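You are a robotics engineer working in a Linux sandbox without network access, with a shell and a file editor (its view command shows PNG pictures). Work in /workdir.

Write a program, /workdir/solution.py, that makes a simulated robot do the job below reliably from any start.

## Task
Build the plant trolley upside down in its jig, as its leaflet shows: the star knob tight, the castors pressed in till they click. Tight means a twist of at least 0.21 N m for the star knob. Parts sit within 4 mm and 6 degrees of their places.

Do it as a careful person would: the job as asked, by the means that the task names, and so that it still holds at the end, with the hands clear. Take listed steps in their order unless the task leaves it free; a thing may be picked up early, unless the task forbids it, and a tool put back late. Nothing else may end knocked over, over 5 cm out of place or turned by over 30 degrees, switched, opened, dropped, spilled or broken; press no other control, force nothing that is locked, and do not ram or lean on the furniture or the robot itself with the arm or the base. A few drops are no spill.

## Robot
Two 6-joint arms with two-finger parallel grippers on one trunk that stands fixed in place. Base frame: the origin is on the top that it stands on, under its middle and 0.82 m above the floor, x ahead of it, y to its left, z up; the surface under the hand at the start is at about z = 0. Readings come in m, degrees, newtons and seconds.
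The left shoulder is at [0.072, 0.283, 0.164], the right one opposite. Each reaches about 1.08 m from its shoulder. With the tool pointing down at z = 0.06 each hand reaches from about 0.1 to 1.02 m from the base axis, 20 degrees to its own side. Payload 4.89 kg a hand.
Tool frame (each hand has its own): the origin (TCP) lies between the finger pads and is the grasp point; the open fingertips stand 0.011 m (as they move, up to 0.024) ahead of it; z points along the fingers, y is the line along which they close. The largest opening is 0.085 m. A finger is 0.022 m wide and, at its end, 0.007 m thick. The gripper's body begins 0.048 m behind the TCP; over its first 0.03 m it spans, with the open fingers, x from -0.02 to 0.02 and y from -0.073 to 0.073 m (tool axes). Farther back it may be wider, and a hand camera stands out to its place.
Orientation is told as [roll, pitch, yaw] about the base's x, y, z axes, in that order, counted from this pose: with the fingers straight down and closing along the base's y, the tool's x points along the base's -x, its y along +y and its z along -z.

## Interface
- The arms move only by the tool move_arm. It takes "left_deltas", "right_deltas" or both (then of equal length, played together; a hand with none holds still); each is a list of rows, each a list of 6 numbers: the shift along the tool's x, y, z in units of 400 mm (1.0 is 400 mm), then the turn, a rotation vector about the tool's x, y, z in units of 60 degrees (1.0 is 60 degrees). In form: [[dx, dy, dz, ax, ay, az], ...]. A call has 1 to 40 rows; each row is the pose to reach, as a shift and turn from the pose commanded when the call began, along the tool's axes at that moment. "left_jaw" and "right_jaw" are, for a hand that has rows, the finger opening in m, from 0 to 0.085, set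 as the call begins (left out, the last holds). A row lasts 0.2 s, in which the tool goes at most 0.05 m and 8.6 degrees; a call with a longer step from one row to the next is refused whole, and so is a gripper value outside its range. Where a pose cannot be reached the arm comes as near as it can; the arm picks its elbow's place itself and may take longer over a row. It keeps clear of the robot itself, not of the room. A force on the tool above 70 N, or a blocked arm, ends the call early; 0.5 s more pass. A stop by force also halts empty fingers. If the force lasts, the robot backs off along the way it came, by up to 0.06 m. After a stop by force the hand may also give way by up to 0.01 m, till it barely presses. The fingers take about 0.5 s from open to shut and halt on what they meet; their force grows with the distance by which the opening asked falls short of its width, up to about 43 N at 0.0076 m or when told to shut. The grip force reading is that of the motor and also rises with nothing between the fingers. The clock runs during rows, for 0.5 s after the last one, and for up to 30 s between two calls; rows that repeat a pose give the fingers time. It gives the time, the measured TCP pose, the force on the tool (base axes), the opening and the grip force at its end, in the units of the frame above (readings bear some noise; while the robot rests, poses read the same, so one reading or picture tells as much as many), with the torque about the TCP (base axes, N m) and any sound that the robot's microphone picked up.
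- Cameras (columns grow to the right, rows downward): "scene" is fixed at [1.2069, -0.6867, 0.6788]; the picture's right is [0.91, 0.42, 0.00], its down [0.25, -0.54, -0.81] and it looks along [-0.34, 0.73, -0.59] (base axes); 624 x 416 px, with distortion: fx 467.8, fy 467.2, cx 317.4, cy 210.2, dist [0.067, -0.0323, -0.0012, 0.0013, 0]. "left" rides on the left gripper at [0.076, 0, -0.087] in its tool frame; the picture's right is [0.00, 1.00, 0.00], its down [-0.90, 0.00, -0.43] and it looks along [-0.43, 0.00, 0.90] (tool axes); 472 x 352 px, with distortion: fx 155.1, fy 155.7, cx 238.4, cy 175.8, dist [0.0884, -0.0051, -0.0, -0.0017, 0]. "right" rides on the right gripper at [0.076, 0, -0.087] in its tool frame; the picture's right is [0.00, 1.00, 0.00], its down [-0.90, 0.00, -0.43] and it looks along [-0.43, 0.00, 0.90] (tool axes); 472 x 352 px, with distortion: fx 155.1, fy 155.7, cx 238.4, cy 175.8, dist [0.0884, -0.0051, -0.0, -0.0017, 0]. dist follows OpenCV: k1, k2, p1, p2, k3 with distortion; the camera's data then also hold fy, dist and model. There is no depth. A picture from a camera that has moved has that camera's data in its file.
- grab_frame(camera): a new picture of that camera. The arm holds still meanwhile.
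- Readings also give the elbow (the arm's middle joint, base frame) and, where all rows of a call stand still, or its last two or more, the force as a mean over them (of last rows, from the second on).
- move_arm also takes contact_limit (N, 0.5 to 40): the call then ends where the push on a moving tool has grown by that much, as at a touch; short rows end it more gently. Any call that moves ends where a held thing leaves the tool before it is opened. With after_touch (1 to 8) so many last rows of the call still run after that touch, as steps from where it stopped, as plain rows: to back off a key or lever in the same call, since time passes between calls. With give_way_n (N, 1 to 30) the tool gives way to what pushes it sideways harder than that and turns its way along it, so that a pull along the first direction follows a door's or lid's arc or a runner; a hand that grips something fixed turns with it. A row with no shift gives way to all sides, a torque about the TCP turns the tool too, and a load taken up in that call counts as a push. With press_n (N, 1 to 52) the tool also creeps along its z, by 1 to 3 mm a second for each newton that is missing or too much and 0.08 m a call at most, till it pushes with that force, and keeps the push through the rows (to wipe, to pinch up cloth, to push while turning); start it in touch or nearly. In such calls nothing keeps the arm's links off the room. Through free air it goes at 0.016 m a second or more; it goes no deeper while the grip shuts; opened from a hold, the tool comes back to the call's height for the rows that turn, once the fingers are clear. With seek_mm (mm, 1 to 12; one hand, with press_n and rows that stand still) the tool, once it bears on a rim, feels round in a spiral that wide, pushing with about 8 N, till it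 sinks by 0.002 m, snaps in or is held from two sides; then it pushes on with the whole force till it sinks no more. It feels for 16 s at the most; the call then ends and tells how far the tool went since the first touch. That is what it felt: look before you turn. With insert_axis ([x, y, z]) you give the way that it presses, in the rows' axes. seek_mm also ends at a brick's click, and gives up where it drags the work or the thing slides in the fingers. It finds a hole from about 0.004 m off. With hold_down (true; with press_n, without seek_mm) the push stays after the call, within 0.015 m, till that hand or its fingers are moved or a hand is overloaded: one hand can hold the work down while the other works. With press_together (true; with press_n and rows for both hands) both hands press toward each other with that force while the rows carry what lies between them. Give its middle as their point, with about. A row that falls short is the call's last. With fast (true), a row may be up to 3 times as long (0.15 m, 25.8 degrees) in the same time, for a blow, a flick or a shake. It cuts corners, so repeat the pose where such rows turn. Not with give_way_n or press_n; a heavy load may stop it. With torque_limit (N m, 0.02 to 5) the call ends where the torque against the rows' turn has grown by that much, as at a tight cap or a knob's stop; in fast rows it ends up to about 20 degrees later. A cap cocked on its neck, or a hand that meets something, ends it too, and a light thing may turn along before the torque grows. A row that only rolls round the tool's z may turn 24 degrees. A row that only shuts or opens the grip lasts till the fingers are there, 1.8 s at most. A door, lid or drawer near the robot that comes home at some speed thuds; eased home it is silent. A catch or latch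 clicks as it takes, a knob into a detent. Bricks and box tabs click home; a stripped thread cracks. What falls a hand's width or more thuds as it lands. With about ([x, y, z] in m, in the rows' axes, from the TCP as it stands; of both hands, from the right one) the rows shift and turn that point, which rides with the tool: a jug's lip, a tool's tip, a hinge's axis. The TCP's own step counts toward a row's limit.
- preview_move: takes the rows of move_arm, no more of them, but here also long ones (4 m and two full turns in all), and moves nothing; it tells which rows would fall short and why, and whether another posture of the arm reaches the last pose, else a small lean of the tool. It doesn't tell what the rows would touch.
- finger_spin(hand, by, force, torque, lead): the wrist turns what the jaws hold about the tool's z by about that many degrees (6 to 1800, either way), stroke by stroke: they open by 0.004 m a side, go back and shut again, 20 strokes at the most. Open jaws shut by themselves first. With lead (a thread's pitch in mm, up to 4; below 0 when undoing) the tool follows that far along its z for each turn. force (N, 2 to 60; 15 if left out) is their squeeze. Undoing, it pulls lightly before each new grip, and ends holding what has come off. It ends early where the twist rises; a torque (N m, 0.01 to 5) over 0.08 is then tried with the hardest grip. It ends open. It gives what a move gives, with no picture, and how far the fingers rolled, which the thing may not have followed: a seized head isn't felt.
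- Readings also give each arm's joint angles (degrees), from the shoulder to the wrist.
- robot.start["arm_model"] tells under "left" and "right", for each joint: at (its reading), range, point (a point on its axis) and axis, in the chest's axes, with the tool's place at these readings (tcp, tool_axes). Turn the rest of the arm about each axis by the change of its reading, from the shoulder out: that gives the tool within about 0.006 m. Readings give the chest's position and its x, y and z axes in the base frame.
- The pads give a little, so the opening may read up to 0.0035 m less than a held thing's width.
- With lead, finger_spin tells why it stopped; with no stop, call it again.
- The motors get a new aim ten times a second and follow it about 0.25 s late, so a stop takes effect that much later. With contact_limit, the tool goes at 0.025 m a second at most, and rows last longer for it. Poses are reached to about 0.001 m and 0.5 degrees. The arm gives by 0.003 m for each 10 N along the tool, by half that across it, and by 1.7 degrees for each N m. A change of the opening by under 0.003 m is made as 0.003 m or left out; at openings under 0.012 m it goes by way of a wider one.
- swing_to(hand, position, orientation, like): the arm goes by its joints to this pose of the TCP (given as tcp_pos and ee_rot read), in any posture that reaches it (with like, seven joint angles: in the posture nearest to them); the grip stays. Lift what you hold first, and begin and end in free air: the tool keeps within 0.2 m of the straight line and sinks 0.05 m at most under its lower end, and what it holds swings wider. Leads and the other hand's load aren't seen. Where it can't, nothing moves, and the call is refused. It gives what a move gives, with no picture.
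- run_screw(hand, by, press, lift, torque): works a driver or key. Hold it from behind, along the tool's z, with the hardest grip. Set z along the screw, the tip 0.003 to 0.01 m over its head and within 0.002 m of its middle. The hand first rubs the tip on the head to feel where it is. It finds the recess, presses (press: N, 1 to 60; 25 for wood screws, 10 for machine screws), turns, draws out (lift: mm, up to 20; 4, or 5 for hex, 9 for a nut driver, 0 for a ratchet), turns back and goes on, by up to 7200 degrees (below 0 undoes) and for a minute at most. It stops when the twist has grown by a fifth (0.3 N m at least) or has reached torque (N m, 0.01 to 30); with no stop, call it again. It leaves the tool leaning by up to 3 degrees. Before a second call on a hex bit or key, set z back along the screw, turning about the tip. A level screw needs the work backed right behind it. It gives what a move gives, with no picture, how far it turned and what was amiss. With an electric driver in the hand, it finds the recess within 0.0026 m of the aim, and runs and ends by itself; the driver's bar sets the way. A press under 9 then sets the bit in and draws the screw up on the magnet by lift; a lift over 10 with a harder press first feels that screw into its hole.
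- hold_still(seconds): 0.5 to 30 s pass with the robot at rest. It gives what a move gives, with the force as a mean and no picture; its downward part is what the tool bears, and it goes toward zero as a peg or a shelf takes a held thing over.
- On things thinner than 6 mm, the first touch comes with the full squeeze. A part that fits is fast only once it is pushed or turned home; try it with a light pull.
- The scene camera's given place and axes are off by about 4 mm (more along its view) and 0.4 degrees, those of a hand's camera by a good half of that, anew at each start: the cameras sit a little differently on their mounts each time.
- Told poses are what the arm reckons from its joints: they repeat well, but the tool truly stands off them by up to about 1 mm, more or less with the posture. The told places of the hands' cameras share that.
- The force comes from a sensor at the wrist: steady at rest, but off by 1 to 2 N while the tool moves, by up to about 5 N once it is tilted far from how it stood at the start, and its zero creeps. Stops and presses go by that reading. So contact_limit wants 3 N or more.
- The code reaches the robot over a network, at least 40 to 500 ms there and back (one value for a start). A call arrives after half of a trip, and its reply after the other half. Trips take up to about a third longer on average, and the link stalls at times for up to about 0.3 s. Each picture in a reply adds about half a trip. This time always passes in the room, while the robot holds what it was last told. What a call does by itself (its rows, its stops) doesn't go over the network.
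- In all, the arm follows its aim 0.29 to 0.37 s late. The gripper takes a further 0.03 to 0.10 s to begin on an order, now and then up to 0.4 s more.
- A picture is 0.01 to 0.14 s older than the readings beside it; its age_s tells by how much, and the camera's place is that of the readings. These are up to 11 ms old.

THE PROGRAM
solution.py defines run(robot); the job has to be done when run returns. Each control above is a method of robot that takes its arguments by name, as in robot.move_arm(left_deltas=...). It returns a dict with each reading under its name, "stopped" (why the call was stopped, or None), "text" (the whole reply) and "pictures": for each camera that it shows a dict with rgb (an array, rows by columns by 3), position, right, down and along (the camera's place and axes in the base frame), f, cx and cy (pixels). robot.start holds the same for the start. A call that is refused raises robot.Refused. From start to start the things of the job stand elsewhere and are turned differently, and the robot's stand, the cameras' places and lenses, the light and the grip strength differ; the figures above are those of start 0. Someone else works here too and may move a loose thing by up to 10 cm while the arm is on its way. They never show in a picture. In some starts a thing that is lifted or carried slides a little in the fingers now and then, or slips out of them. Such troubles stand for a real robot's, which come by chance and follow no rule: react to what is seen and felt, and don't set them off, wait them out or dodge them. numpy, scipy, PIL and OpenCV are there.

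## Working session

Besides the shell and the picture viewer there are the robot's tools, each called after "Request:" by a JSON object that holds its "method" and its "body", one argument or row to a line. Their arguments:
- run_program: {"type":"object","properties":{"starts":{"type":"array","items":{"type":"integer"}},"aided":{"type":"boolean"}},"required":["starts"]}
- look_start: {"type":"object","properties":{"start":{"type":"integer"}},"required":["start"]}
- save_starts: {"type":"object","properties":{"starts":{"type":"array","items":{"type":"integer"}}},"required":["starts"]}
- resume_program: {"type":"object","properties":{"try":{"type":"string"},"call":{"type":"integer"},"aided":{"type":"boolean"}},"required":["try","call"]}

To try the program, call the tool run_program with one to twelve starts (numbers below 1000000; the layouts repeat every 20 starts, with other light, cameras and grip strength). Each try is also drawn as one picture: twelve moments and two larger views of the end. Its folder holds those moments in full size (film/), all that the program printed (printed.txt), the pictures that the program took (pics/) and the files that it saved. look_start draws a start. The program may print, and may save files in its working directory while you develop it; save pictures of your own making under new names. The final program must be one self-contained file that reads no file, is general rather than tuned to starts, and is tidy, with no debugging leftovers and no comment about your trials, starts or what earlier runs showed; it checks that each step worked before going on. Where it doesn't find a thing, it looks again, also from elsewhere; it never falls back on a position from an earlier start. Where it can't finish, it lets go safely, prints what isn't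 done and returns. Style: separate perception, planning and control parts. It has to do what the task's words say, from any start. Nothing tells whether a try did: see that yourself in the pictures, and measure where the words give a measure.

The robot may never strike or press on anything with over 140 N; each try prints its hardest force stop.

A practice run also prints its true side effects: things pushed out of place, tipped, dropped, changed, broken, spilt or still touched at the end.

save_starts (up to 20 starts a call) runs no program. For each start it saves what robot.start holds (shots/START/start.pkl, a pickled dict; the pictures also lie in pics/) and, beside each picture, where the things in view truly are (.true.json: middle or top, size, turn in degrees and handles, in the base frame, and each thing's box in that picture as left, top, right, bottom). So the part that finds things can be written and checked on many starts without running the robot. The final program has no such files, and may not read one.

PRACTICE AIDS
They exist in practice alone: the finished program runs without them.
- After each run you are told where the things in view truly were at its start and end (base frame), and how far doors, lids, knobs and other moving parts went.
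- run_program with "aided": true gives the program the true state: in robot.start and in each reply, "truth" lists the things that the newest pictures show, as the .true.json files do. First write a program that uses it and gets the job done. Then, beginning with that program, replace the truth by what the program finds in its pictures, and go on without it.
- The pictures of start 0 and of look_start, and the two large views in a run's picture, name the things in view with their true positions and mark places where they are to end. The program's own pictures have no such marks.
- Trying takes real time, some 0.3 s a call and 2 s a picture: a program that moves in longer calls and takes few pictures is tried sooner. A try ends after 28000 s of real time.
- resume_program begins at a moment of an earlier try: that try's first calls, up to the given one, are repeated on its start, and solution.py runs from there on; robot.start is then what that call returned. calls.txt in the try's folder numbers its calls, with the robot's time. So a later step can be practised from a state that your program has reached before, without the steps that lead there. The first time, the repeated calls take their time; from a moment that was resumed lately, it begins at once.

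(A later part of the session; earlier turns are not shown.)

View /workdir/runs/029_start2000/film.png

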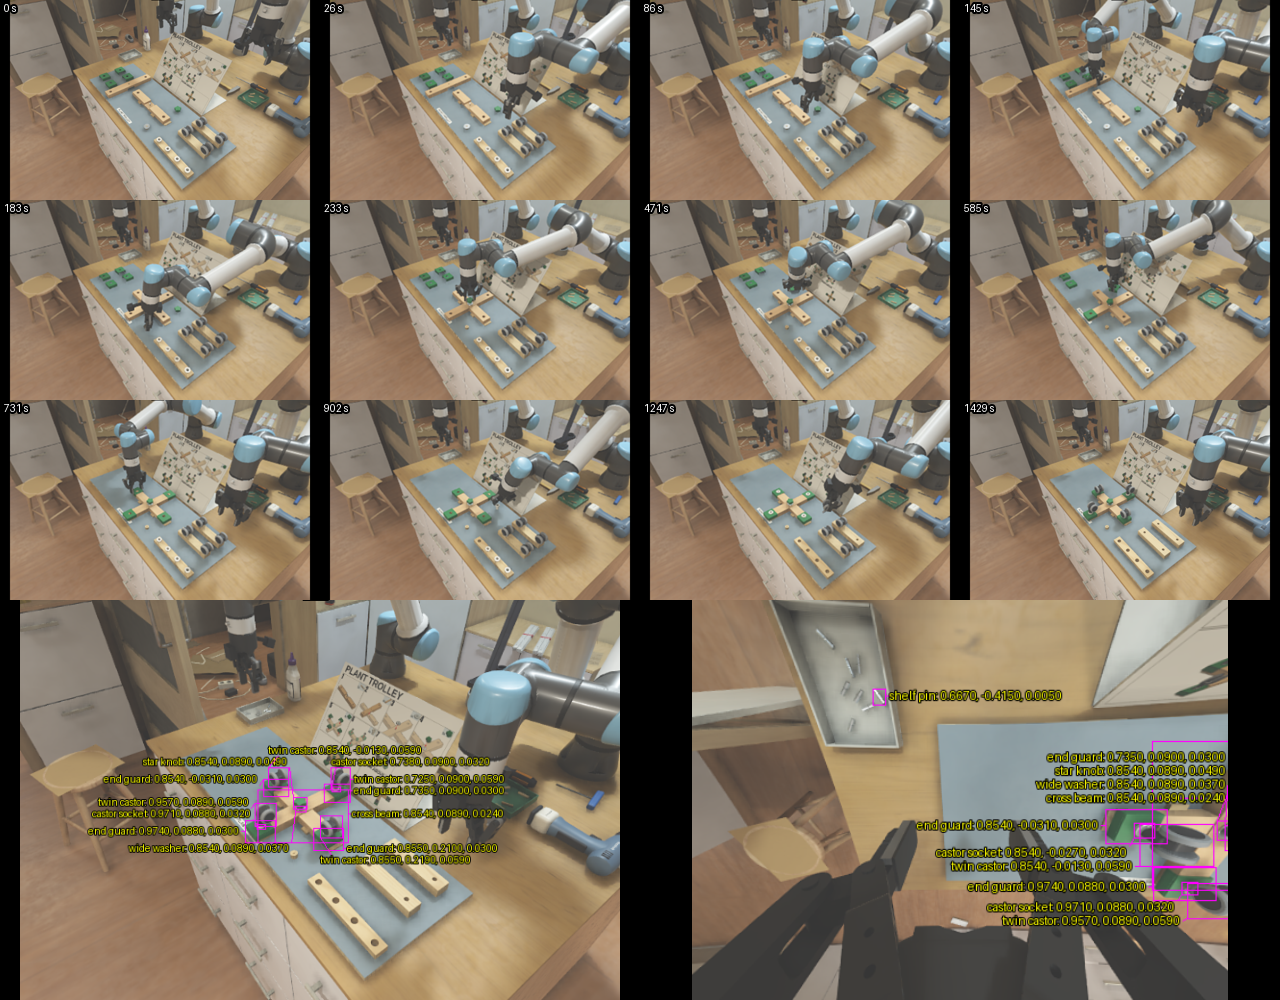

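Request:
{"method": "run_program", "body": {
  "starts": [2006,2007,2008,2009,2010,2011,2012]
}}

```text
start 2006: the program ran to its end; ended at 963 s after 450 calls; force stops 0; side effects: none; picture: runs/030_start2006/film.png
truly, at the start (base frame, m): cross beam middle [0.855, -0.125, 0.024], turned 180.0 degrees; wide washer middle [0.95, 0.2, 0.026], turned 90.0 degrees; end guard middle [0.926, -0.295, 0.021], turned 180.0 degrees; castor socket middle [0.955, 0.305, 0.027], turned 90.0 degrees; end guard middle [0.93, -0.204, 0.021], turned 90.0 degrees; castor socket middle [0.955, 0.365, 0.027], turned 90.0 degrees; end guard middle [0.82, -0.299, 0.021], turned -90.0 degrees; castor socket middle [0.955, 0.425, 0.027], turned 90.0 degrees; end guard middle [0.816, -0.207, 0.021], turned 180.0 degrees; castor socket middle [0.955, 0.485, 0.027], turned 90.0 degrees; star knob middle [0.76, 0.2, 0.023], turned 90.0 degrees; twin castor middle [0.755, 0.354, 0.049], turned 90.0 degrees; twin castor middle [0.755, 0.469, 0.049], turned 90.0 degrees; twin castor middle [0.84, 0.354, 0.049], turned 90.0 degrees; twin castor middle [0.84, 0.469, 0.049], turned 90.0 degrees; trolley leaflet middle [0.576, 0.08, 0.133], turned 89.0 degrees
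truly, at the end (base frame, m): cross beam middle [0.855, 0.09, 0.024], turned -179.0 degrees; wide washer middle [0.855, 0.09, 0.037], turned 67.0 degrees; end guard middle [0.856, -0.03, 0.03], turned -90.0 degrees; castor socket middle [0.972, 0.091, 0.032], turned 72.0 degrees; end guard middle [0.735, 0.089, 0.03], turned -179.0 degrees; castor socket middle [0.856, -0.026, 0.032], turned -28.0 degrees; end guard middle [0.856, 0.21, 0.03], turned 90.0 degrees; castor socket middle [0.856, 0.206, 0.032], turned 75.0 degrees; end guard middle [0.976, 0.091, 0.03], turned 0.0 degrees; castor socket middle [0.74, 0.089, 0.032], turned 60.0 degrees; star knob middle [0.855, 0.09, 0.049], turned 64.0 degrees; twin castor middle [0.856, -0.013, 0.059], turned 90.0 degrees; twin castor middle [0.958, 0.091, 0.059], turned -180.0 degrees; twin castor middle [0.726, 0.089, 0.059], turned -179.0 degrees; twin castor middle [0.855, 0.219, 0.059], turned 90.0 degrees; shelf pin middle [0.667, -0.415, 0.005], turned 31.0 degrees
truly, parts that move: island left top drawer slides from 0 (shut) to 351 (open) mm: 0 at the start, 0 to 0 on the way, 0 at the end; island right top drawer slides from 0 (shut) to 351 (open) mm: 0 at the start, 0 to 0 on the way, 0 at the end
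Trying again: the fingers missed the end guard.
Trying again: the end guard has left its seat.
The trolley is built.

start 2007: the program ran to its end; ended at 861 s after 399 calls; force stops 0; side effects: none; picture: runs/030_start2007/film.png
truly, at the start (base frame, m): cross beam middle [0.855, -0.125, 0.024], turned 180.0 degrees; wide washer middle [0.95, 0.2, 0.026], turned 90.0 degrees; end guard middle [0.926, -0.295, 0.021], turned 180.0 degrees; castor socket middle [0.955, 0.305, 0.027], turned 90.0 degrees; end guard middle [0.93, -0.204, 0.021], turned 90.0 degrees; castor socket middle [0.955, 0.365, 0.027], turned 90.0 degrees; end guard middle [0.82, -0.299, 0.021], turned -90.0 degrees; castor socket middle [0.955, 0.425, 0.027], turned 90.0 degrees; end guard middle [0.816, -0.207, 0.021], turned 180.0 degrees; castor socket middle [0.955, 0.485, 0.027], turned 90.0 degrees; star knob middle [0.76, 0.2, 0.023], turned 90.0 degrees; twin castor middle [0.755, 0.354, 0.049], turned 90.0 degrees; twin castor middle [0.755, 0.469, 0.049], turned 90.0 degrees; twin castor middle [0.84, 0.354, 0.049], turned 90.0 degrees; twin castor middle [0.84, 0.469, 0.049], turned 90.0 degrees; trolley leaflet middle [0.569, 0.101, 0.133], turned 90.0 degrees
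truly, at the end (base frame, m): cross beam middle [0.856, 0.089, 0.024], turned -180.0 degrees; wide washer middle [0.856, 0.089, 0.037], turned 68.0 degrees; end guard middle [0.855, -0.032, 0.03], turned -91.0 degrees; castor socket middle [0.972, 0.089, 0.032], turned 80.0 degrees; end guard middle [0.736, 0.089, 0.03], turned 180.0 degrees; castor socket middle [0.856, -0.027, 0.032], turned 71.0 degrees; end guard middle [0.856, 0.208, 0.03], turned 90.0 degrees; castor socket middle [0.856, 0.205, 0.032], turned 72.0 degrees; end guard middle [0.976, 0.088, 0.03], turned 0.0 degrees; castor socket middle [0.74, 0.089, 0.032], turned 54.0 degrees; star knob middle [0.856, 0.089, 0.049], turned 69.0 degrees; twin castor middle [0.856, -0.014, 0.059], turned 90.0 degrees; twin castor middle [0.959, 0.089, 0.059], turned -180.0 degrees; twin castor middle [0.727, 0.088, 0.059], turned -180.0 degrees; twin castor middle [0.856, 0.218, 0.059], turned 91.0 degrees; shelf pin middle [0.667, -0.415, 0.005], turned 31.0 degrees
truly, parts that move: island left top drawer slides from 0 (shut) to 351 (open) mm: 0 at the start, 0 to 0 on the way, 0 at the end; island right top drawer slides from 0 (shut) to 351 (open) mm: 0 at the start, 0 to 0 on the way, 0 at the end
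Trying again: the fingers missed the star knob.
The trolley is built.

start 2008: the program ran to its end; ended at 1046 s after 449 calls; force stops 0; side effects: none; picture: runs/030_start2008/film.png
truly, at the start (base frame, m): cross beam middle [0.855, -0.125, 0.024], turned 180.0 degrees; wide washer middle [0.95, 0.2, 0.026], turned 90.0 degrees; end guard middle [0.926, -0.295, 0.021], turned 180.0 degrees; castor socket middle [0.955, 0.305, 0.027], turned 90.0 degrees; end guard middle [0.93, -0.204, 0.021], turned 90.0 degrees; castor socket middle [0.955, 0.365, 0.027], turned 90.0 degrees; end guard middle [0.82, -0.299, 0.021], turned -90.0 degrees; castor socket middle [0.955, 0.425, 0.027], turned 90.0 degrees; end guard middle [0.816, -0.207, 0.021], turned 180.0 degrees; castor socket middle [0.955, 0.485, 0.027], turned 90.0 degrees; star knob middle [0.76, 0.2, 0.023], turned 90.0 degrees; twin castor middle [0.755, 0.354, 0.049], turned 90.0 degrees; twin castor middle [0.755, 0.469, 0.049], turned 90.0 degrees; twin castor middle [0.84, 0.354, 0.049], turned 90.0 degrees; twin castor middle [0.84, 0.469, 0.049], turned 90.0 degrees; wooden dowel middle [0.416, 0.385, 0.007], turned -91.0 degrees
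truly, at the end (base frame, m): cross beam middle [0.854, 0.09, 0.024], turned -180.0 degrees; wide washer middle [0.854, 0.09, 0.037], turned 61.0 degrees; end guard middle [0.854, -0.03, 0.03], turned -90.0 degrees; castor socket middle [0.854, -0.026, 0.032], turned 73.0 degrees; end guard middle [0.734, 0.09, 0.03], turned -180.0 degrees; castor socket middle [0.854, 0.206, 0.032], turned 74.0 degrees; end guard middle [0.853, 0.21, 0.03], turned 90.0 degrees; castor socket middle [0.97, 0.091, 0.032], turned 71.0 degrees; end guard middle [0.974, 0.091, 0.03], turned 0.0 degrees; castor socket middle [0.738, 0.09, 0.032], turned -39.0 degrees; star knob middle [0.854, 0.09, 0.049], turned 6.0 degrees; twin castor middle [0.854, -0.013, 0.059], turned 90.0 degrees; twin castor middle [0.956, 0.091, 0.059], turned -180.0 degrees; twin castor middle [0.724, 0.09, 0.059], turned -179.0 degrees; twin castor middle [0.854, 0.219, 0.059], turned 90.0 degrees; shelf pin middle [0.667, -0.415, 0.005], turned 31.0 degrees
truly, parts that move: island left top drawer slides from 0 (shut) to 351 (open) mm: 0 at the start, 0 to 0 on the way, 0 at the end; island right top drawer slides from 0 (shut) to 351 (open) mm: 0 at the start, 0 to 0 on the way, 0 at the end
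Trying again: the star knob slipped out.
Trying again: the end guard has left its seat.
Trying again: the socket slipped out.
Trying again: the castor slid in the fingers.
The trolley is built.

start 2009: the program ran to its end; ended at 1105 s after 465 calls; force stops 0; side effects: none; picture: runs/030_start2009/film.png
truly, at the start (base frame, m): cross beam middle [0.855, -0.125, 0.024], turned -180.0 degrees; wide washer middle [0.95, 0.2, 0.026], turned 90.0 degrees; end guard middle [0.926, -0.295, 0.021], turned 180.0 degrees; castor socket middle [0.955, 0.305, 0.027], turned 90.0 degrees; end guard middle [0.93, -0.203, 0.021], turned 90.0 degrees; castor socket middle [0.955, 0.365, 0.027], turned 90.0 degrees; end guard middle [0.82, -0.299, 0.021], turned -90.0 degrees; castor socket middle [0.955, 0.425, 0.027], turned 90.0 degrees; end guard middle [0.816, -0.207, 0.021], turned 180.0 degrees; castor socket middle [0.955, 0.485, 0.027], turned 90.0 degrees; star knob middle [0.76, 0.2, 0.023], turned 90.0 degrees; twin castor middle [0.755, 0.354, 0.049], turned 90.0 degrees; twin castor middle [0.755, 0.469, 0.049], turned 90.0 degrees; twin castor middle [0.84, 0.354, 0.049], turned 90.0 degrees; twin castor middle [0.84, 0.469, 0.049], turned 90.0 degrees; trolley leaflet middle [0.577, 0.112, 0.133], turned 88.0 degrees
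truly, at the end (base frame, m): cross beam middle [0.853, 0.089, 0.024], turned -179.0 degrees; wide washer middle [0.853, 0.089, 0.037], turned 75.0 degrees; end guard middle [0.854, -0.03, 0.03], turned -90.0 degrees; castor socket middle [0.969, 0.091, 0.032], turned 30.0 degrees; end guard middle [0.734, 0.088, 0.03], turned -179.0 degrees; castor socket middle [0.855, -0.027, 0.032], turned 67.0 degrees; end guard middle [0.852, 0.209, 0.03], turned 90.0 degrees; castor socket middle [0.852, 0.205, 0.032], turned 72.0 degrees; end guard middle [0.973, 0.091, 0.03], turned 0.0 degrees; castor socket middle [0.738, 0.088, 0.032], turned 55.0 degrees; star knob middle [0.853, 0.09, 0.049], turned 64.0 degrees; twin castor middle [0.724, 0.088, 0.059], turned -179.0 degrees; twin castor middle [0.956, 0.091, 0.059], turned -180.0 degrees; twin castor middle [0.854, -0.013, 0.059], turned 91.0 degrees; twin castor middle [0.852, 0.219, 0.059], turned 91.0 degrees; shelf pin middle [0.667, -0.415, 0.005], turned 31.0 degrees
truly, parts that move: island left top drawer slides from 0 (shut) to 351 (open) mm: 0 at the start, 0 to 0 on the way, 0 at the end; island right top drawer slides from 0 (shut) to 351 (open) mm: 0 at the start, 0 to 0 on the way, 0 at the end
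Trying again: the end guard slipped out.
Trying again: the end guard did not go in.
Trying again: the end guard has left its seat.
The trolley is built.

start 2010: the program ran to its end; ended at 935 s after 420 calls; force stops 0; side effects: none; picture: runs/030_start2010/film.png
truly, at the start (base frame, m): cross beam middle [0.855, -0.125, 0.024], turned -180.0 degrees; wide washer middle [0.95, 0.2, 0.026], turned 90.0 degrees; end guard middle [0.926, -0.295, 0.021], turned 180.0 degrees; castor socket middle [0.955, 0.305, 0.027], turned 90.0 degrees; end guard middle [0.93, -0.203, 0.021], turned 90.0 degrees; castor socket middle [0.955, 0.365, 0.027], turned 90.0 degrees; end guard middle [0.82, -0.299, 0.021], turned -90.0 degrees; castor socket middle [0.955, 0.425, 0.027], turned 90.0 degrees; end guard middle [0.816, -0.207, 0.021], turned 180.0 degrees; castor socket middle [0.955, 0.485, 0.027], turned 90.0 degrees; star knob middle [0.76, 0.2, 0.023], turned 90.0 degrees; twin castor middle [0.755, 0.354, 0.049], turned 90.0 degrees; twin castor middle [0.755, 0.469, 0.049], turned 90.0 degrees; twin castor middle [0.84, 0.354, 0.049], turned 90.0 degrees; twin castor middle [0.84, 0.469, 0.049], turned 90.0 degrees; wooden dowel middle [0.416, 0.385, 0.007], turned -91.0 degrees
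truly, at the end (base frame, m): cross beam middle [0.855, 0.089, 0.024], turned -180.0 degrees; wide washer middle [0.855, 0.089, 0.037], turned 67.0 degrees; end guard middle [0.856, -0.031, 0.03], turned -90.0 degrees; castor socket middle [0.856, -0.027, 0.032], turned 73.0 degrees; end guard middle [0.736, 0.088, 0.03], turned -180.0 degrees; castor socket middle [0.972, 0.089, 0.032], turned 73.0 degrees; end guard middle [0.856, 0.209, 0.03], turned 90.0 degrees; castor socket middle [0.856, 0.205, 0.032], turned 71.0 degrees; end guard middle [0.975, 0.089, 0.03], turned 0.0 degrees; castor socket middle [0.74, 0.089, 0.032], turned -113.0 degrees; star knob middle [0.856, 0.089, 0.049], turned 62.0 degrees; twin castor middle [0.856, -0.013, 0.059], turned 90.0 degrees; twin castor middle [0.958, 0.089, 0.059], turned -179.0 degrees; twin castor middle [0.726, 0.088, 0.059], turned -179.0 degrees; twin castor middle [0.855, 0.219, 0.059], turned 91.0 degrees; shelf pin middle [0.667, -0.415, 0.005], turned 31.0 degrees
truly, parts that move: island left top drawer slides from 0 (shut) to 351 (open) mm: 0 at the start, 0 to 0 on the way, 0 at the end; island right top drawer slides from 0 (shut) to 351 (open) mm: 0 at the start, 0 to 0 on the way, 0 at the end
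Trying again: the end guard has left its seat.
The trolley is built.

start 2011: the program ran to its end; ended at 1539 s after 528 calls; force stops 0; side effects: tr beam tipped; tr beam on the floor; tr cross on the floor; tr washer on the floor; tr knob on the floor; tr guard0 on the floor; picture: runs/030_start2011/film.png
truly, at the start (base frame, m): cross beam middle [0.855, -0.125, 0.024], turned -180.0 degrees; wide washer middle [0.95, 0.2, 0.026], turned 90.0 degrees; end guard middle [0.926, -0.295, 0.021], turned 180.0 degrees; castor socket middle [0.955, 0.305, 0.027], turned 90.0 degrees; end guard middle [0.93, -0.203, 0.021], turned 90.0 degrees; castor socket middle [0.955, 0.365, 0.027], turned 90.0 degrees; end guard middle [0.82, -0.299, 0.021], turned -90.0 degrees; castor socket middle [0.955, 0.425, 0.027], turned 90.0 degrees; end guard middle [0.816, -0.207, 0.021], turned 180.0 degrees; castor socket middle [0.955, 0.485, 0.027], turned 90.0 degrees; star knob middle [0.76, 0.2, 0.023], turned 90.0 degrees; twin castor middle [0.755, 0.354, 0.049], turned 90.0 degrees; twin castor middle [0.755, 0.469, 0.049], turned 90.0 degrees; twin castor middle [0.84, 0.354, 0.049], turned 90.0 degrees; twin castor middle [0.84, 0.469, 0.049], turned 90.0 degrees; wooden dowel middle [0.416, 0.385, 0.007], turned -91.0 degrees
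truly, at the end (base frame, m): twin castor middle [0.753, 0.354, 0.049], turned 90.0 degrees; twin castor middle [0.838, 0.354, 0.049], turned 90.0 degrees; twin castor middle [0.838, 0.469, 0.049], turned 90.0 degrees; shelf pin middle [0.667, -0.415, 0.005], turned 31.0 degrees; shelf pin middle [0.68, -0.432, 0.005], turned -68.0 degrees; shelf pin middle [0.668, -0.442, 0.005], turned -45.0 degrees; shelf pin middle [0.703, -0.462, 0.005], turned 147.0 degrees; shelf pin tray middle [0.66, -0.445, 0.011], turned 90.0 degrees; shelf pin middle [0.635, -0.431, 0.005], turned -11.0 degrees; shelf pin middle [0.66, -0.456, 0.005], turned 139.0 degrees; shelf pin middle [0.639, -0.443, 0.005], turned 11.0 degrees; shelf pin middle [0.615, -0.462, 0.005], turned 42.0 degrees; glue bottle middle [0.5, -0.465, 0.088], turned -100.0 degrees; island left top drawer middle [0.849, -0.315, -0.17], slid to 0.0 (shut 0.0, open 0.351); island right top drawer middle [0.849, 0.487, -0.17], slid to 0.0 (shut 0.0, open 0.351); battery pack middle [0.395, 0.486, 0.027], turned -178.0 degrees
truly, parts that move: island left top drawer slides from 0 (shut) to 351 (open) mm: 0 at the start, 0 to 0 on the way, 0 at the end; island right top drawer slides from 0 (shut) to 351 (open) mm: 0 at the start, 0 to 0 on the way, 0 at the end
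Trying again: the fingers missed the washer.
Trying again: the end guard slipped out.
Trying again: the left hand fell short.
Trying again: the castor does not seem to sit right.
Giving up: the castor was not found.
Not done: 4 x castor.

start 2012: the program ran to its end; ended at 962 s after 409 calls; force stops 0; side effects: none; picture: runs/030_start2012/film.png
truly, at the start (base frame, m): cross beam middle [0.855, -0.125, 0.024], turned 180.0 degrees; wide washer middle [0.95, 0.2, 0.026], turned 90.0 degrees; end guard middle [0.926, -0.295, 0.021], turned 180.0 degrees; castor socket middle [0.955, 0.305, 0.027], turned 90.0 degrees; end guard middle [0.93, -0.204, 0.021], turned 90.0 degrees; castor socket middle [0.955, 0.365, 0.027], turned 90.0 degrees; end guard middle [0.82, -0.299, 0.021], turned -90.0 degrees; castor socket middle [0.955, 0.425, 0.027], turned 90.0 degrees; end guard middle [0.816, -0.207, 0.021], turned 180.0 degrees; castor socket middle [0.955, 0.485, 0.027], turned 90.0 degrees; star knob middle [0.76, 0.2, 0.023], turned 90.0 degrees; twin castor middle [0.755, 0.354, 0.049], turned 90.0 degrees; twin castor middle [0.755, 0.469, 0.049], turned 90.0 degrees; twin castor middle [0.84, 0.354, 0.049], turned 90.0 degrees; twin castor middle [0.84, 0.469, 0.049], turned 90.0 degrees; trolley leaflet middle [0.581, 0.069, 0.133], turned 90.0 degrees
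truly, at the end (base frame, m): cross beam middle [0.855, 0.089, 0.024], turned 180.0 degrees; wide washer middle [0.854, 0.089, 0.037], turned 72.0 degrees; end guard middle [0.855, -0.031, 0.03], turned -90.0 degrees; castor socket middle [0.971, 0.089, 0.032], turned 75.0 degrees; end guard middle [0.735, 0.089, 0.03], turned 180.0 degrees; castor socket middle [0.855, -0.027, 0.032], turned 74.0 degrees; end guard middle [0.855, 0.208, 0.03], turned 90.0 degrees; castor socket middle [0.856, 0.205, 0.032], turned 79.0 degrees; end guard middle [0.974, 0.089, 0.03], turned 1.0 degrees; castor socket middle [0.739, 0.09, 0.032], turned 55.0 degrees; star knob middle [0.855, 0.089, 0.049], turned 45.0 degrees; twin castor middle [0.725, 0.09, 0.059], turned 180.0 degrees; twin castor middle [0.957, 0.089, 0.059], turned 179.0 degrees; twin castor middle [0.855, -0.014, 0.059], turned 90.0 degrees; twin castor middle [0.855, 0.218, 0.059], turned 90.0 degrees; shelf pin middle [0.667, -0.415, 0.005], turned 31.0 degrees
truly, parts that move: island left top drawer slides from 0 (shut) to 351 (open) mm: 0 at the start, 0 to 0 on the way, 0 at the end; island right top drawer slides from 0 (shut) to 351 (open) mm: 0 at the start, 0 to 0 on the way, 0 at the end
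Trying again: the cross beam slipped out.
The trolley is built.
```

View /workdir/runs/030_start2011/film.png

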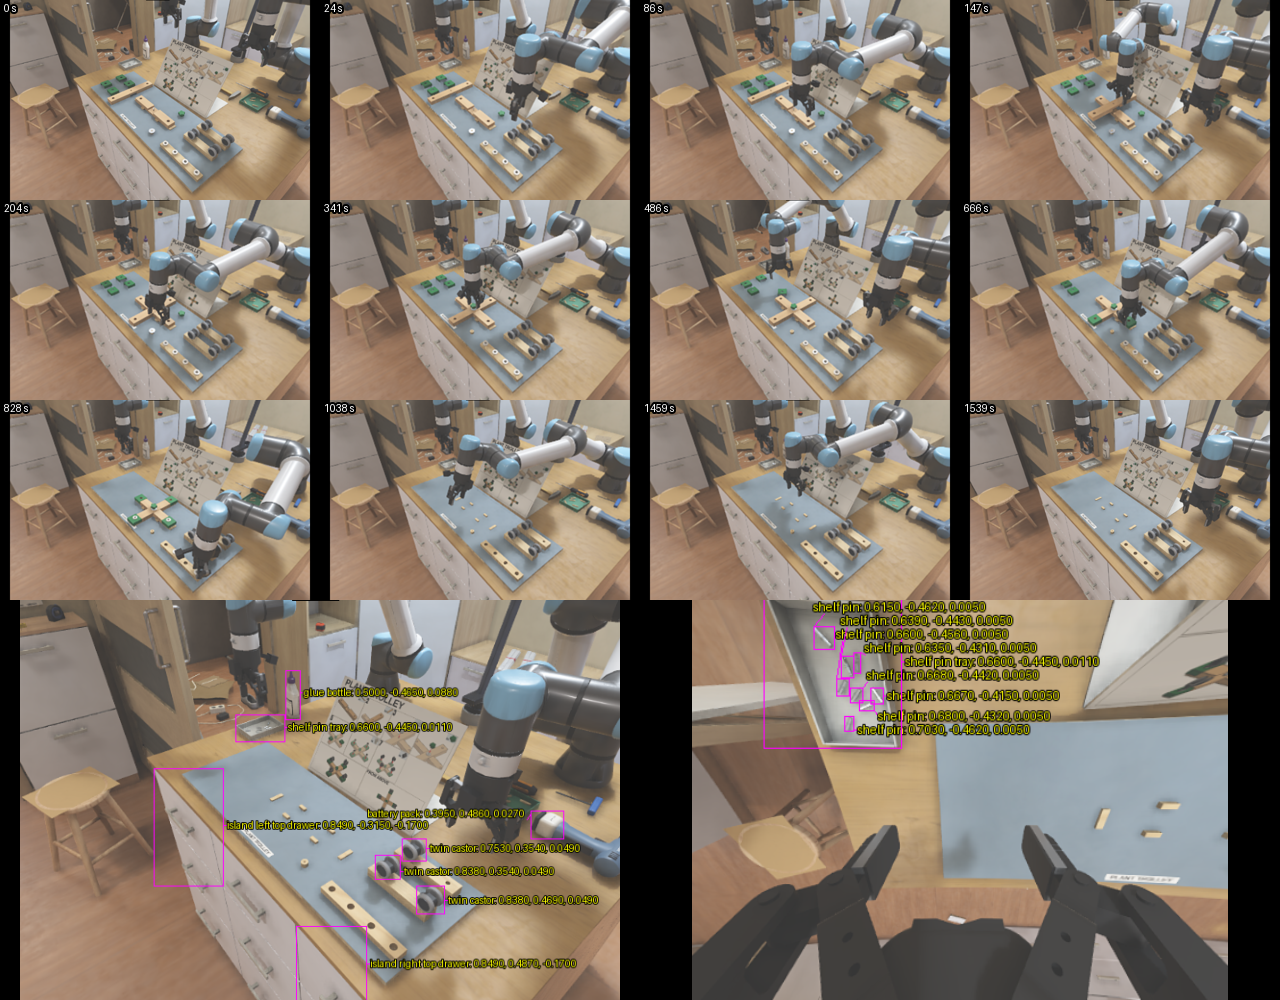

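```bash
cd /workdir/runs/030_start2011; cat printed.txt; ls film; ls pics | grep png | tr '\n' ' ' | cut -c1-2500; echo; sed -n '315,365p' calls.txt | tr '\n' ';'
```

```text
Trying again: the fingers missed the washer.
Trying again: the end guard slipped out.
Trying again: the left hand fell short.
Trying again: the castor does not seem to sit right.
Giving up: the castor was not found.
Not done: 4 x castor.
00_0s.png
01_24s.png
02_86s.png
03_147s.png
04_204s.png
05_341s.png
06_486s.png
07_666s.png
08_828s.png
09_1038s.png
10_1459s.png
11_1539s.png
000_left.png 000_right.png 000_scene.png 004_right.png 008_left.png 010_left.png 013_left.png 017_left.png 019_left.png 023_right.png 026_right.png 030_right.png 033_right.png 035_right.png 039_left.png 042_left.png 044_left.png 050_right.png 056_right.png 059_right.png 069_right.png 074_left.png 083_left.png 086_left.png 088_left.png 091_left.png 096_left.png 100_left.png 107_left.png 111_left.png 116_left.png 120_left.png 137_left.png 140_right.png 146_right.png 151_right.png 154_right.png 158_right.png 160_right.png 162_right.png 164_right.png 170_right.png 173_right.png 180_left.png 186_left.png 191_left.png 202_left.png 206_right.png 212_right.png 215_right.png 222_left.png 227_left.png 232_left.png 244_left.png 247_right.png 252_right.png 255_right.png 265_right.png 267_right.png 272_right.png 275_right.png 285_right.png 289_left.png 294_left.png 297_left.png 306_left.png 308_left.png 313_left.png 316_left.png 323_left.png 325_left.png 331_left.png 334_left.png 341_left.png 343_left.png 348_left.png 351_left.png 359_left.png 361_left.png 366_left.png 371_left.png 388_left.png 390_left.png 392_left.png 395_left.png 400_left.png 404_left.png 424_left.png 427_left.png 429_left.png 431_left.png 434_left.png 437_left.png 440_left.png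 442_left.png 444_left.png 448_left.png 450_left.png 452_left.png 455_left.png 457_left.png 459_left.png 463_left.png 465_left.png 467_left.png 470_right.png 472_right.png 475_left.png 477_left.png 479_left.png 482_left.png 484_left.png 486_left.png 490_right.png 492_right.png 495_left.png 497_left.png 499_left.png 502_left.png 504_left.png 506_left.png 510_left.png 512_left.png 514_left.png 517_left.png 519_left.png 521_left.png 524_right.png 526_right.png 530_left.png 532_left.png 534_left.png 537_left.png 539_left.png 541_left.png 544_right.png 546_right.png 549_left.png 551_left.png 553_left.png 556_left.png 559_left.png 561_left.png 564_left.png 566_left.png 568_left.png 571_left.png 573_left.png 575_left.png 

315 870.5 s move_arm;316 873.5 s move_arm;317 875.1 s move_arm;318 876.3 s move_arm;319 877.8 s move_arm;320 878.1 s grab_frame;321 883.1 s move_arm;322 883.4 s grab_frame;323 885.5 s move_arm;324 889.3 s move_arm;325 891.2 s move_arm;326 892.6 s move_arm;327 893.0 s grab_frame;328 894.9 s move_arm;329 900.0 s move_arm;330 905.0 s move_arm;331 906.9 s move_arm;332 907.2 s grab_frame;333 910.8 s move_arm;334 912.0 s move_arm;335 913.8 s move_arm;336 932.5 s move_arm;337 933.7 s move_arm;338 935.0 s move_arm;339 936.2 s move_arm;340 937.4 s move_arm;341 938.6 s move_arm;342 940.3 s move_arm;343 942.8 s move_arm;344 944.2 s move_arm;345 945.6 s move_arm;346 950.7 s move_arm;347 955.4 s move_arm;348 955.7 s grab_frame;349 959.9 s move_arm;350 960.2 s grab_frame;351 964.4 s move_arm;352 964.7 s grab_frame;353 982.3 s move_arm;354 982.6 s grab_frame;355 984.7 s move_arm;356 988.8 s move_arm;357 990.4 s move_arm;358 992.1 s move_arm;359 992.4 s grab_frame;360 994.3 s move_arm;361 999.4 s move_arm;362 1001.2 s move_arm;363 1001.6 s grab_frame;364 1003.5 s move_arm;365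 1004.7 s move_arm;
```

```bash
cd /workdir/runs/030_start2011; sed -n '365,392p' calls.txt | tr '\n' ';'; cd /workdir; python3 - <<'EOF'
import cv2,numpy as np
fs=['361','366','371','388','390','392','395','400','404','424','427','429']
ims=[]
for f in fs:
    im=cv2.imread('runs/030_start2011/pics/%s_left.png'%f); cv2.putText(im,f,(5,20),0,0.7,(255,0,255),2); ims.append(im)
cv2.imwrite('/tmp/m.png',np.vstack([np.hstack(ims[i:i+3]) for i in range(0,12,3)]))
EOF
```

```text
365 1004.7 s move_arm;366 1007.7 s move_arm;367 1009.0 s move_arm;368 1010.2 s move_arm;369 1011.4 s move_arm;370 1012.7 s move_arm;371 1014.0 s move_arm;372 1015.2 s move_arm;373 1016.5 s move_arm;374 1017.7 s move_arm;375 1019.0 s move_arm;376 1021.6 s move_arm;377 1024.2 s move_arm;378 1025.8 s move_arm;379 1027.1 s move_arm;380 1029.7 s move_arm;381 1031.1 s move_arm;382 1032.6 s move_arm;383 1032.9 s grab_frame;384 1037.6 s move_arm;385 1037.9 s grab_frame;386 1042.2 s move_arm;387 1042.5 s grab_frame;388 1046.7 s move_arm;389 1047.0 s grab_frame;390 1063.8 s move_arm;391 1066.1 s move_arm;392 1066.4 s grab_frame;
```

View /tmp/m.png

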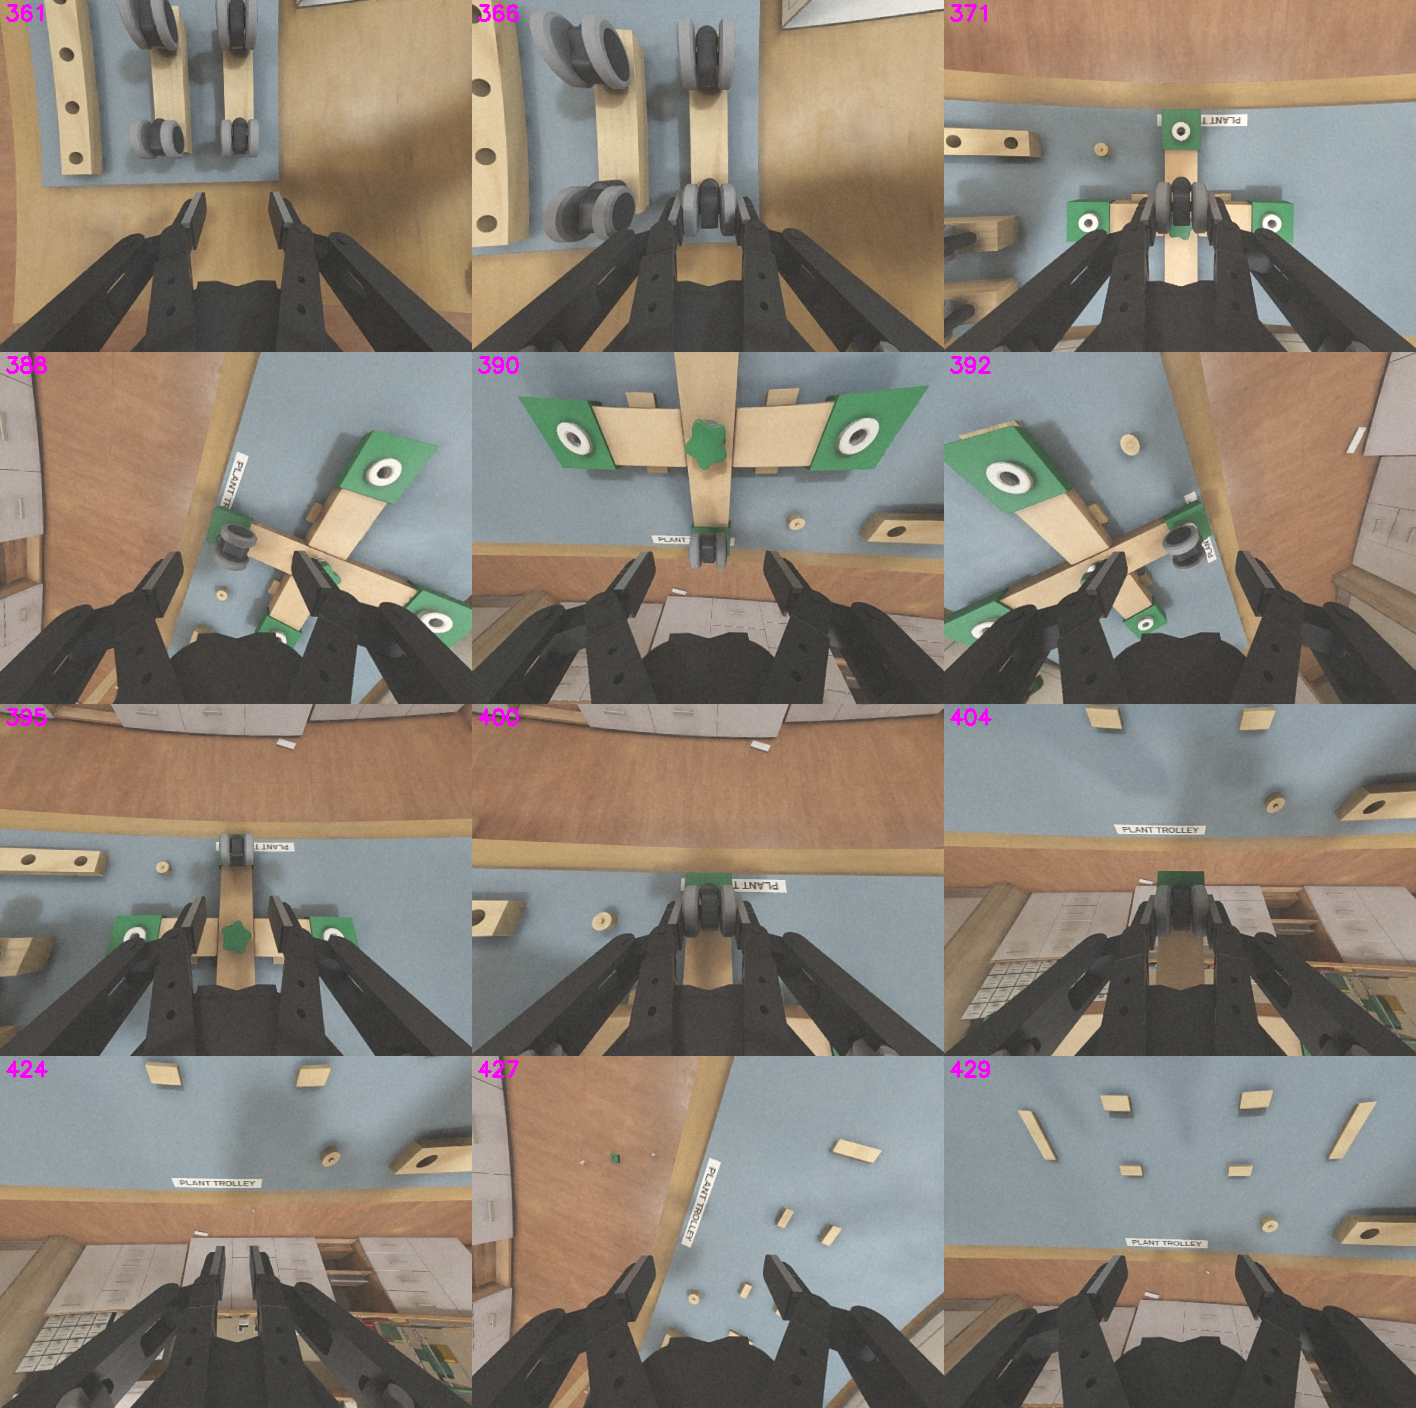

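```bash
cd /workdir; cat > solution.py <<'EOF'
def run(robot):
    print('\n'.join(l[:260] for l in robot.start['text'].split('\n') if not l.startswith(('right', 'chest', 'truth'))))
EOF
```

```text
(no output)
```

Request:
{"method": "resume_program", "body": {
  "try": "030_start2011",
  "call": 336
}}

```text
start 2011: the program ran to its end; ended at 933 s after 0 calls; force stops 0; side effects: tr castor1 is still touched; picture: runs/031_start2011/film.png
truly, at the start (base frame, m): cross beam middle [0.855, -0.125, 0.024], turned -180.0 degrees; wide washer middle [0.95, 0.2, 0.026], turned 90.0 degrees; end guard middle [0.926, -0.295, 0.021], turned 180.0 degrees; castor socket middle [0.955, 0.305, 0.027], turned 90.0 degrees; end guard middle [0.93, -0.203, 0.021], turned 90.0 degrees; castor socket middle [0.955, 0.365, 0.027], turned 90.0 degrees; end guard middle [0.82, -0.299, 0.021], turned -90.0 degrees; castor socket middle [0.955, 0.425, 0.027], turned 90.0 degrees; end guard middle [0.816, -0.207, 0.021], turned 180.0 degrees; castor socket middle [0.955, 0.485, 0.027], turned 90.0 degrees; star knob middle [0.76, 0.2, 0.023], turned 90.0 degrees; twin castor middle [0.755, 0.354, 0.049], turned 90.0 degrees; twin castor middle [0.755, 0.469, 0.049], turned 90.0 degrees; twin castor middle [0.84, 0.354, 0.049], turned 90.0 degrees; twin castor middle [0.84, 0.469, 0.049], turned 90.0 degrees; wooden dowel middle [0.416, 0.385, 0.007], turned -91.0 degrees
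truly, at the end (base frame, m): cross beam middle [0.852, 0.089, 0.024], turned -179.0 degrees; wide washer middle [0.851, 0.09, 0.037], turned 75.0 degrees; end guard middle [0.852, -0.03, 0.03], turned -90.0 degrees; castor socket middle [0.967, 0.09, 0.032], turned 72.0 degrees; end guard middle [0.733, 0.088, 0.03], turned -179.0 degrees; castor socket middle [0.852, -0.026, 0.032], turned 75.0 degrees; end guard middle [0.852, 0.209, 0.03], turned 90.0 degrees; castor socket middle [0.852, 0.206, 0.032], turned 73.0 degrees; end guard middle [0.972, 0.091, 0.03], turned 1.0 degrees; castor socket middle [0.736, 0.088, 0.032], turned 60.0 degrees; star knob middle [0.852, 0.09, 0.049], turned 61.0 degrees; twin castor middle [0.753, 0.354, 0.049], turned 90.0 degrees; twin castor middle [0.954, 0.09, 0.06], turned -178.0 degrees; twin castor middle [0.838, 0.354, 0.049], turned 90.0 degrees; twin castor middle [0.837, 0.469, 0.049], turned 90.0 degrees; studded beam middle [0.852, 0.09, 0.03], turned 90.0 degrees
truly, parts that move: island left top drawer slides from 0 (shut) to 351 (open) mm: 0 at the start, 0 to 0 on the way, 0 at the end; island right top drawer slides from 0 (shut) to 351 (open) mm: 0 at the start, 0 to 0 on the way, 0 at the end
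time: 932.5
left_tcp_pos: [0.9472, 0.0895, 0.0878]
left_ee_rot: [0.3, 23.5, -178.4]
left_ft_force: [4.2, 2.0, 9.3]
left_mean force: [-1.02, -0.49, 8.24]
left_torque: [0.29, -0.22, 0.13]
left_width: 0.0381
left_grasp_force: 41.6
left_joint angles: [13.8, 61.7, 0.0, 42.2, 126.7, 95.8, -165.8]
left_elbow: [0.422, 0.324, 0.365]
left joints allow a turn about the tool's z of: [10.0, -340.0]
the left tool went since the first touch: [-0.0033, -0.0006, -0.0001]
```

Request:
{"method": "resume_program", "body": {
  "try": "030_start2011",
  "call": 341
}}

```text
start 2011: the program ran to its end; ended at 939 s after 0 calls; force stops 0; side effects: tr castor1 is still touched; picture: runs/032_start2011/film.png
truly, at the start (base frame, m): cross beam middle [0.855, -0.125, 0.024], turned -180.0 degrees; wide washer middle [0.95, 0.2, 0.026], turned 90.0 degrees; end guard middle [0.926, -0.295, 0.021], turned 180.0 degrees; castor socket middle [0.955, 0.305, 0.027], turned 90.0 degrees; end guard middle [0.93, -0.203, 0.021], turned 90.0 degrees; castor socket middle [0.955, 0.365, 0.027], turned 90.0 degrees; end guard middle [0.82, -0.299, 0.021], turned -90.0 degrees; castor socket middle [0.955, 0.425, 0.027], turned 90.0 degrees; end guard middle [0.816, -0.207, 0.021], turned 180.0 degrees; castor socket middle [0.955, 0.485, 0.027], turned 90.0 degrees; star knob middle [0.76, 0.2, 0.023], turned 90.0 degrees; twin castor middle [0.755, 0.354, 0.049], turned 90.0 degrees; twin castor middle [0.755, 0.469, 0.049], turned 90.0 degrees; twin castor middle [0.84, 0.354, 0.049], turned 90.0 degrees; twin castor middle [0.84, 0.469, 0.049], turned 90.0 degrees; wooden dowel middle [0.416, 0.385, 0.007], turned -91.0 degrees
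truly, at the end (base frame, m): cross beam middle [0.852, 0.089, 0.024], turned -179.0 degrees; wide washer middle [0.851, 0.09, 0.037], turned 75.0 degrees; end guard middle [0.852, -0.03, 0.03], turned -90.0 degrees; castor socket middle [0.968, 0.09, 0.032], turned 72.0 degrees; end guard middle [0.733, 0.088, 0.03], turned -179.0 degrees; castor socket middle [0.852, -0.026, 0.032], turned 75.0 degrees; end guard middle [0.852, 0.209, 0.03], turned 90.0 degrees; castor socket middle [0.852, 0.206, 0.032], turned 73.0 degrees; end guard middle [0.972, 0.091, 0.03], turned 1.0 degrees; castor socket middle [0.736, 0.088, 0.032], turned 60.0 degrees; star knob middle [0.852, 0.089, 0.049], turned 61.0 degrees; twin castor middle [0.753, 0.354, 0.049], turned 90.0 degrees; twin castor middle [0.954, 0.09, 0.058], turned -178.0 degrees; twin castor middle [0.838, 0.354, 0.049], turned 90.0 degrees; twin castor middle [0.837, 0.469, 0.049], turned 90.0 degrees; studded beam middle [0.852, 0.089, 0.03], turned 90.0 degrees
time: 938.6
left_tcp_pos: [0.9471, 0.0897, 0.0861]
left_ee_rot: [0.5, 24.4, -178.2]
left_ft_force: [1.4, 4.5, 32.4]
left_torque: [0.22, 0.16, 0.1]
left_width: 0.0381
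left_grasp_force: 41.6
left_joint angles: [13.8, 61.4, 0.0, 43.7, 128.8, 95.9, -165.8]
left_elbow: [0.4211, 0.3239, 0.3671]
left joints allow a turn about the tool's z of: [10.0, -340.0]
heard: snap
```

Request:
{"method": "resume_program", "body": {
  "try": "030_start2011",
  "call": 344
}}

```text
start 2011: the program ran to its end; ended at 944 s after 0 calls; force stops 0; side effects: none; picture: runs/033_start2011/film.png
truly, at the start (base frame, m): cross beam middle [0.855, -0.125, 0.024], turned -180.0 degrees; wide washer middle [0.95, 0.2, 0.026], turned 90.0 degrees; end guard middle [0.926, -0.295, 0.021], turned 180.0 degrees; castor socket middle [0.955, 0.305, 0.027], turned 90.0 degrees; end guard middle [0.93, -0.203, 0.021], turned 90.0 degrees; castor socket middle [0.955, 0.365, 0.027], turned 90.0 degrees; end guard middle [0.82, -0.299, 0.021], turned -90.0 degrees; castor socket middle [0.955, 0.425, 0.027], turned 90.0 degrees; end guard middle [0.816, -0.207, 0.021], turned 180.0 degrees; castor socket middle [0.955, 0.485, 0.027], turned 90.0 degrees; star knob middle [0.76, 0.2, 0.023], turned 90.0 degrees; twin castor middle [0.755, 0.354, 0.049], turned 90.0 degrees; twin castor middle [0.755, 0.469, 0.049], turned 90.0 degrees; twin castor middle [0.84, 0.354, 0.049], turned 90.0 degrees; twin castor middle [0.84, 0.469, 0.049], turned 90.0 degrees; wooden dowel middle [0.416, 0.385, 0.007], turned -91.0 degrees
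truly, at the end (base frame, m): cross beam middle [0.852, 0.089, 0.024], turned -179.0 degrees; wide washer middle [0.851, 0.09, 0.037], turned 75.0 degrees; end guard middle [0.852, -0.03, 0.03], turned -90.0 degrees; castor socket middle [0.968, 0.09, 0.032], turned 72.0 degrees; end guard middle [0.732, 0.088, 0.03], turned -179.0 degrees; castor socket middle [0.852, -0.026, 0.032], turned 75.0 degrees; end guard middle [0.852, 0.209, 0.03], turned 90.0 degrees; castor socket middle [0.852, 0.206, 0.032], turned 73.0 degrees; end guard middle [0.972, 0.091, 0.03], turned 1.0 degrees; castor socket middle [0.736, 0.088, 0.032], turned 60.0 degrees; star knob middle [0.852, 0.089, 0.049], turned 61.0 degrees; twin castor middle [0.752, 0.354, 0.049], turned 90.0 degrees; twin castor middle [0.954, 0.09, 0.059], turned -178.0 degrees; twin castor middle [0.837, 0.354, 0.049], turned 90.0 degrees; twin castor middle [0.837, 0.469, 0.049], turned 90.0 degrees; studded beam middle [0.852, 0.089, 0.03], turned 90.0 degrees
time: 944.2
left_tcp_pos: [0.9451, 0.0881, 0.1187]
left_ee_rot: [0.8, 22.7, -178.1]
left_ft_force: [-0.6, 0.3, 1.8]
left_torque: [-0.05, 0.01, 0.0]
left_width: 0.0528
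left_grasp_force: 0.0
left_joint angles: [13.8, 60.3, 0.0, 40.0, 122.5, 95.2, -165.5]
left_elbow: [0.4171, 0.3249, 0.3741]
left joints allow a turn about the tool's z of: [10.0, -340.0]
```

Request:
{"method": "resume_program", "body": {
  "try": "030_start2011",
  "call": 360
}}

```text
start 2011: the program ran to its end; ended at 994 s after 0 calls; force stops 0; side effects: tr castor1 is still touched; picture: runs/034_start2011/film.png
truly, at the start (base frame, m): cross beam middle [0.855, -0.125, 0.024], turned -180.0 degrees; wide washer middle [0.95, 0.2, 0.026], turned 90.0 degrees; end guard middle [0.926, -0.295, 0.021], turned 180.0 degrees; castor socket middle [0.955, 0.305, 0.027], turned 90.0 degrees; end guard middle [0.93, -0.203, 0.021], turned 90.0 degrees; castor socket middle [0.955, 0.365, 0.027], turned 90.0 degrees; end guard middle [0.82, -0.299, 0.021], turned -90.0 degrees; castor socket middle [0.955, 0.425, 0.027], turned 90.0 degrees; end guard middle [0.816, -0.207, 0.021], turned 180.0 degrees; castor socket middle [0.955, 0.485, 0.027], turned 90.0 degrees; star knob middle [0.76, 0.2, 0.023], turned 90.0 degrees; twin castor middle [0.755, 0.354, 0.049], turned 90.0 degrees; twin castor middle [0.755, 0.469, 0.049], turned 90.0 degrees; twin castor middle [0.84, 0.354, 0.049], turned 90.0 degrees; twin castor middle [0.84, 0.469, 0.049], turned 90.0 degrees; wooden dowel middle [0.416, 0.385, 0.007], turned -91.0 degrees
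truly, at the end (base frame, m): cross beam middle [0.853, 0.088, 0.056], turned -180.0 degrees; wide washer middle [0.853, 0.089, 0.069], turned 75.0 degrees; end guard middle [0.853, -0.031, 0.063], turned -90.0 degrees; castor socket middle [0.969, 0.089, 0.067], turned 72.0 degrees; end guard middle [0.734, 0.088, 0.059], turned -180.0 degrees; castor socket middle [0.853, -0.027, 0.065], turned 74.0 degrees; end guard middle [0.854, 0.208, 0.061], turned 90.0 degrees; castor socket middle [0.854, 0.205, 0.063], turned 73.0 degrees; end guard middle [0.973, 0.089, 0.065], turned 1.0 degrees; castor socket middle [0.738, 0.088, 0.061], turned 60.0 degrees; star knob middle [0.853, 0.089, 0.081], turned 61.0 degrees; twin castor middle [0.753, 0.354, 0.049], turned 90.0 degrees; twin castor middle [0.955, 0.089, 0.093], turned -178.0 degrees; twin castor middle [0.838, 0.354, 0.049], turned 90.0 degrees; twin castor middle [0.838, 0.469, 0.049], turned 90.0 degrees; studded beam middle [0.853, 0.089, 0.062], turned 90.0 degrees
time: 994.3
left_tcp_pos: [0.9435, 0.0886, 0.1182]
left_ee_rot: [1.4, 43.7, -178.1]
left_ft_force: [-1.3, -1.4, -3.1]
left_torque: [0.16, -0.36, 0.18]
left_width: 0.0381
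left_grasp_force: 40.7
left_joint angles: [15.1, 56.2, 0.0, 60.2, 159.2, 100.3, -167.6]
left_elbow: [0.3991, 0.3209, 0.4001]
left joints allow a turn about the tool's z of: [0.0, -340.0]
```

```bash
cd /workdir; cp dev/final_v1.py solution.py; md5sum solution.py
```

```text
2d8ff4c598b58a5e5043ec2b23261279  solution.py
```

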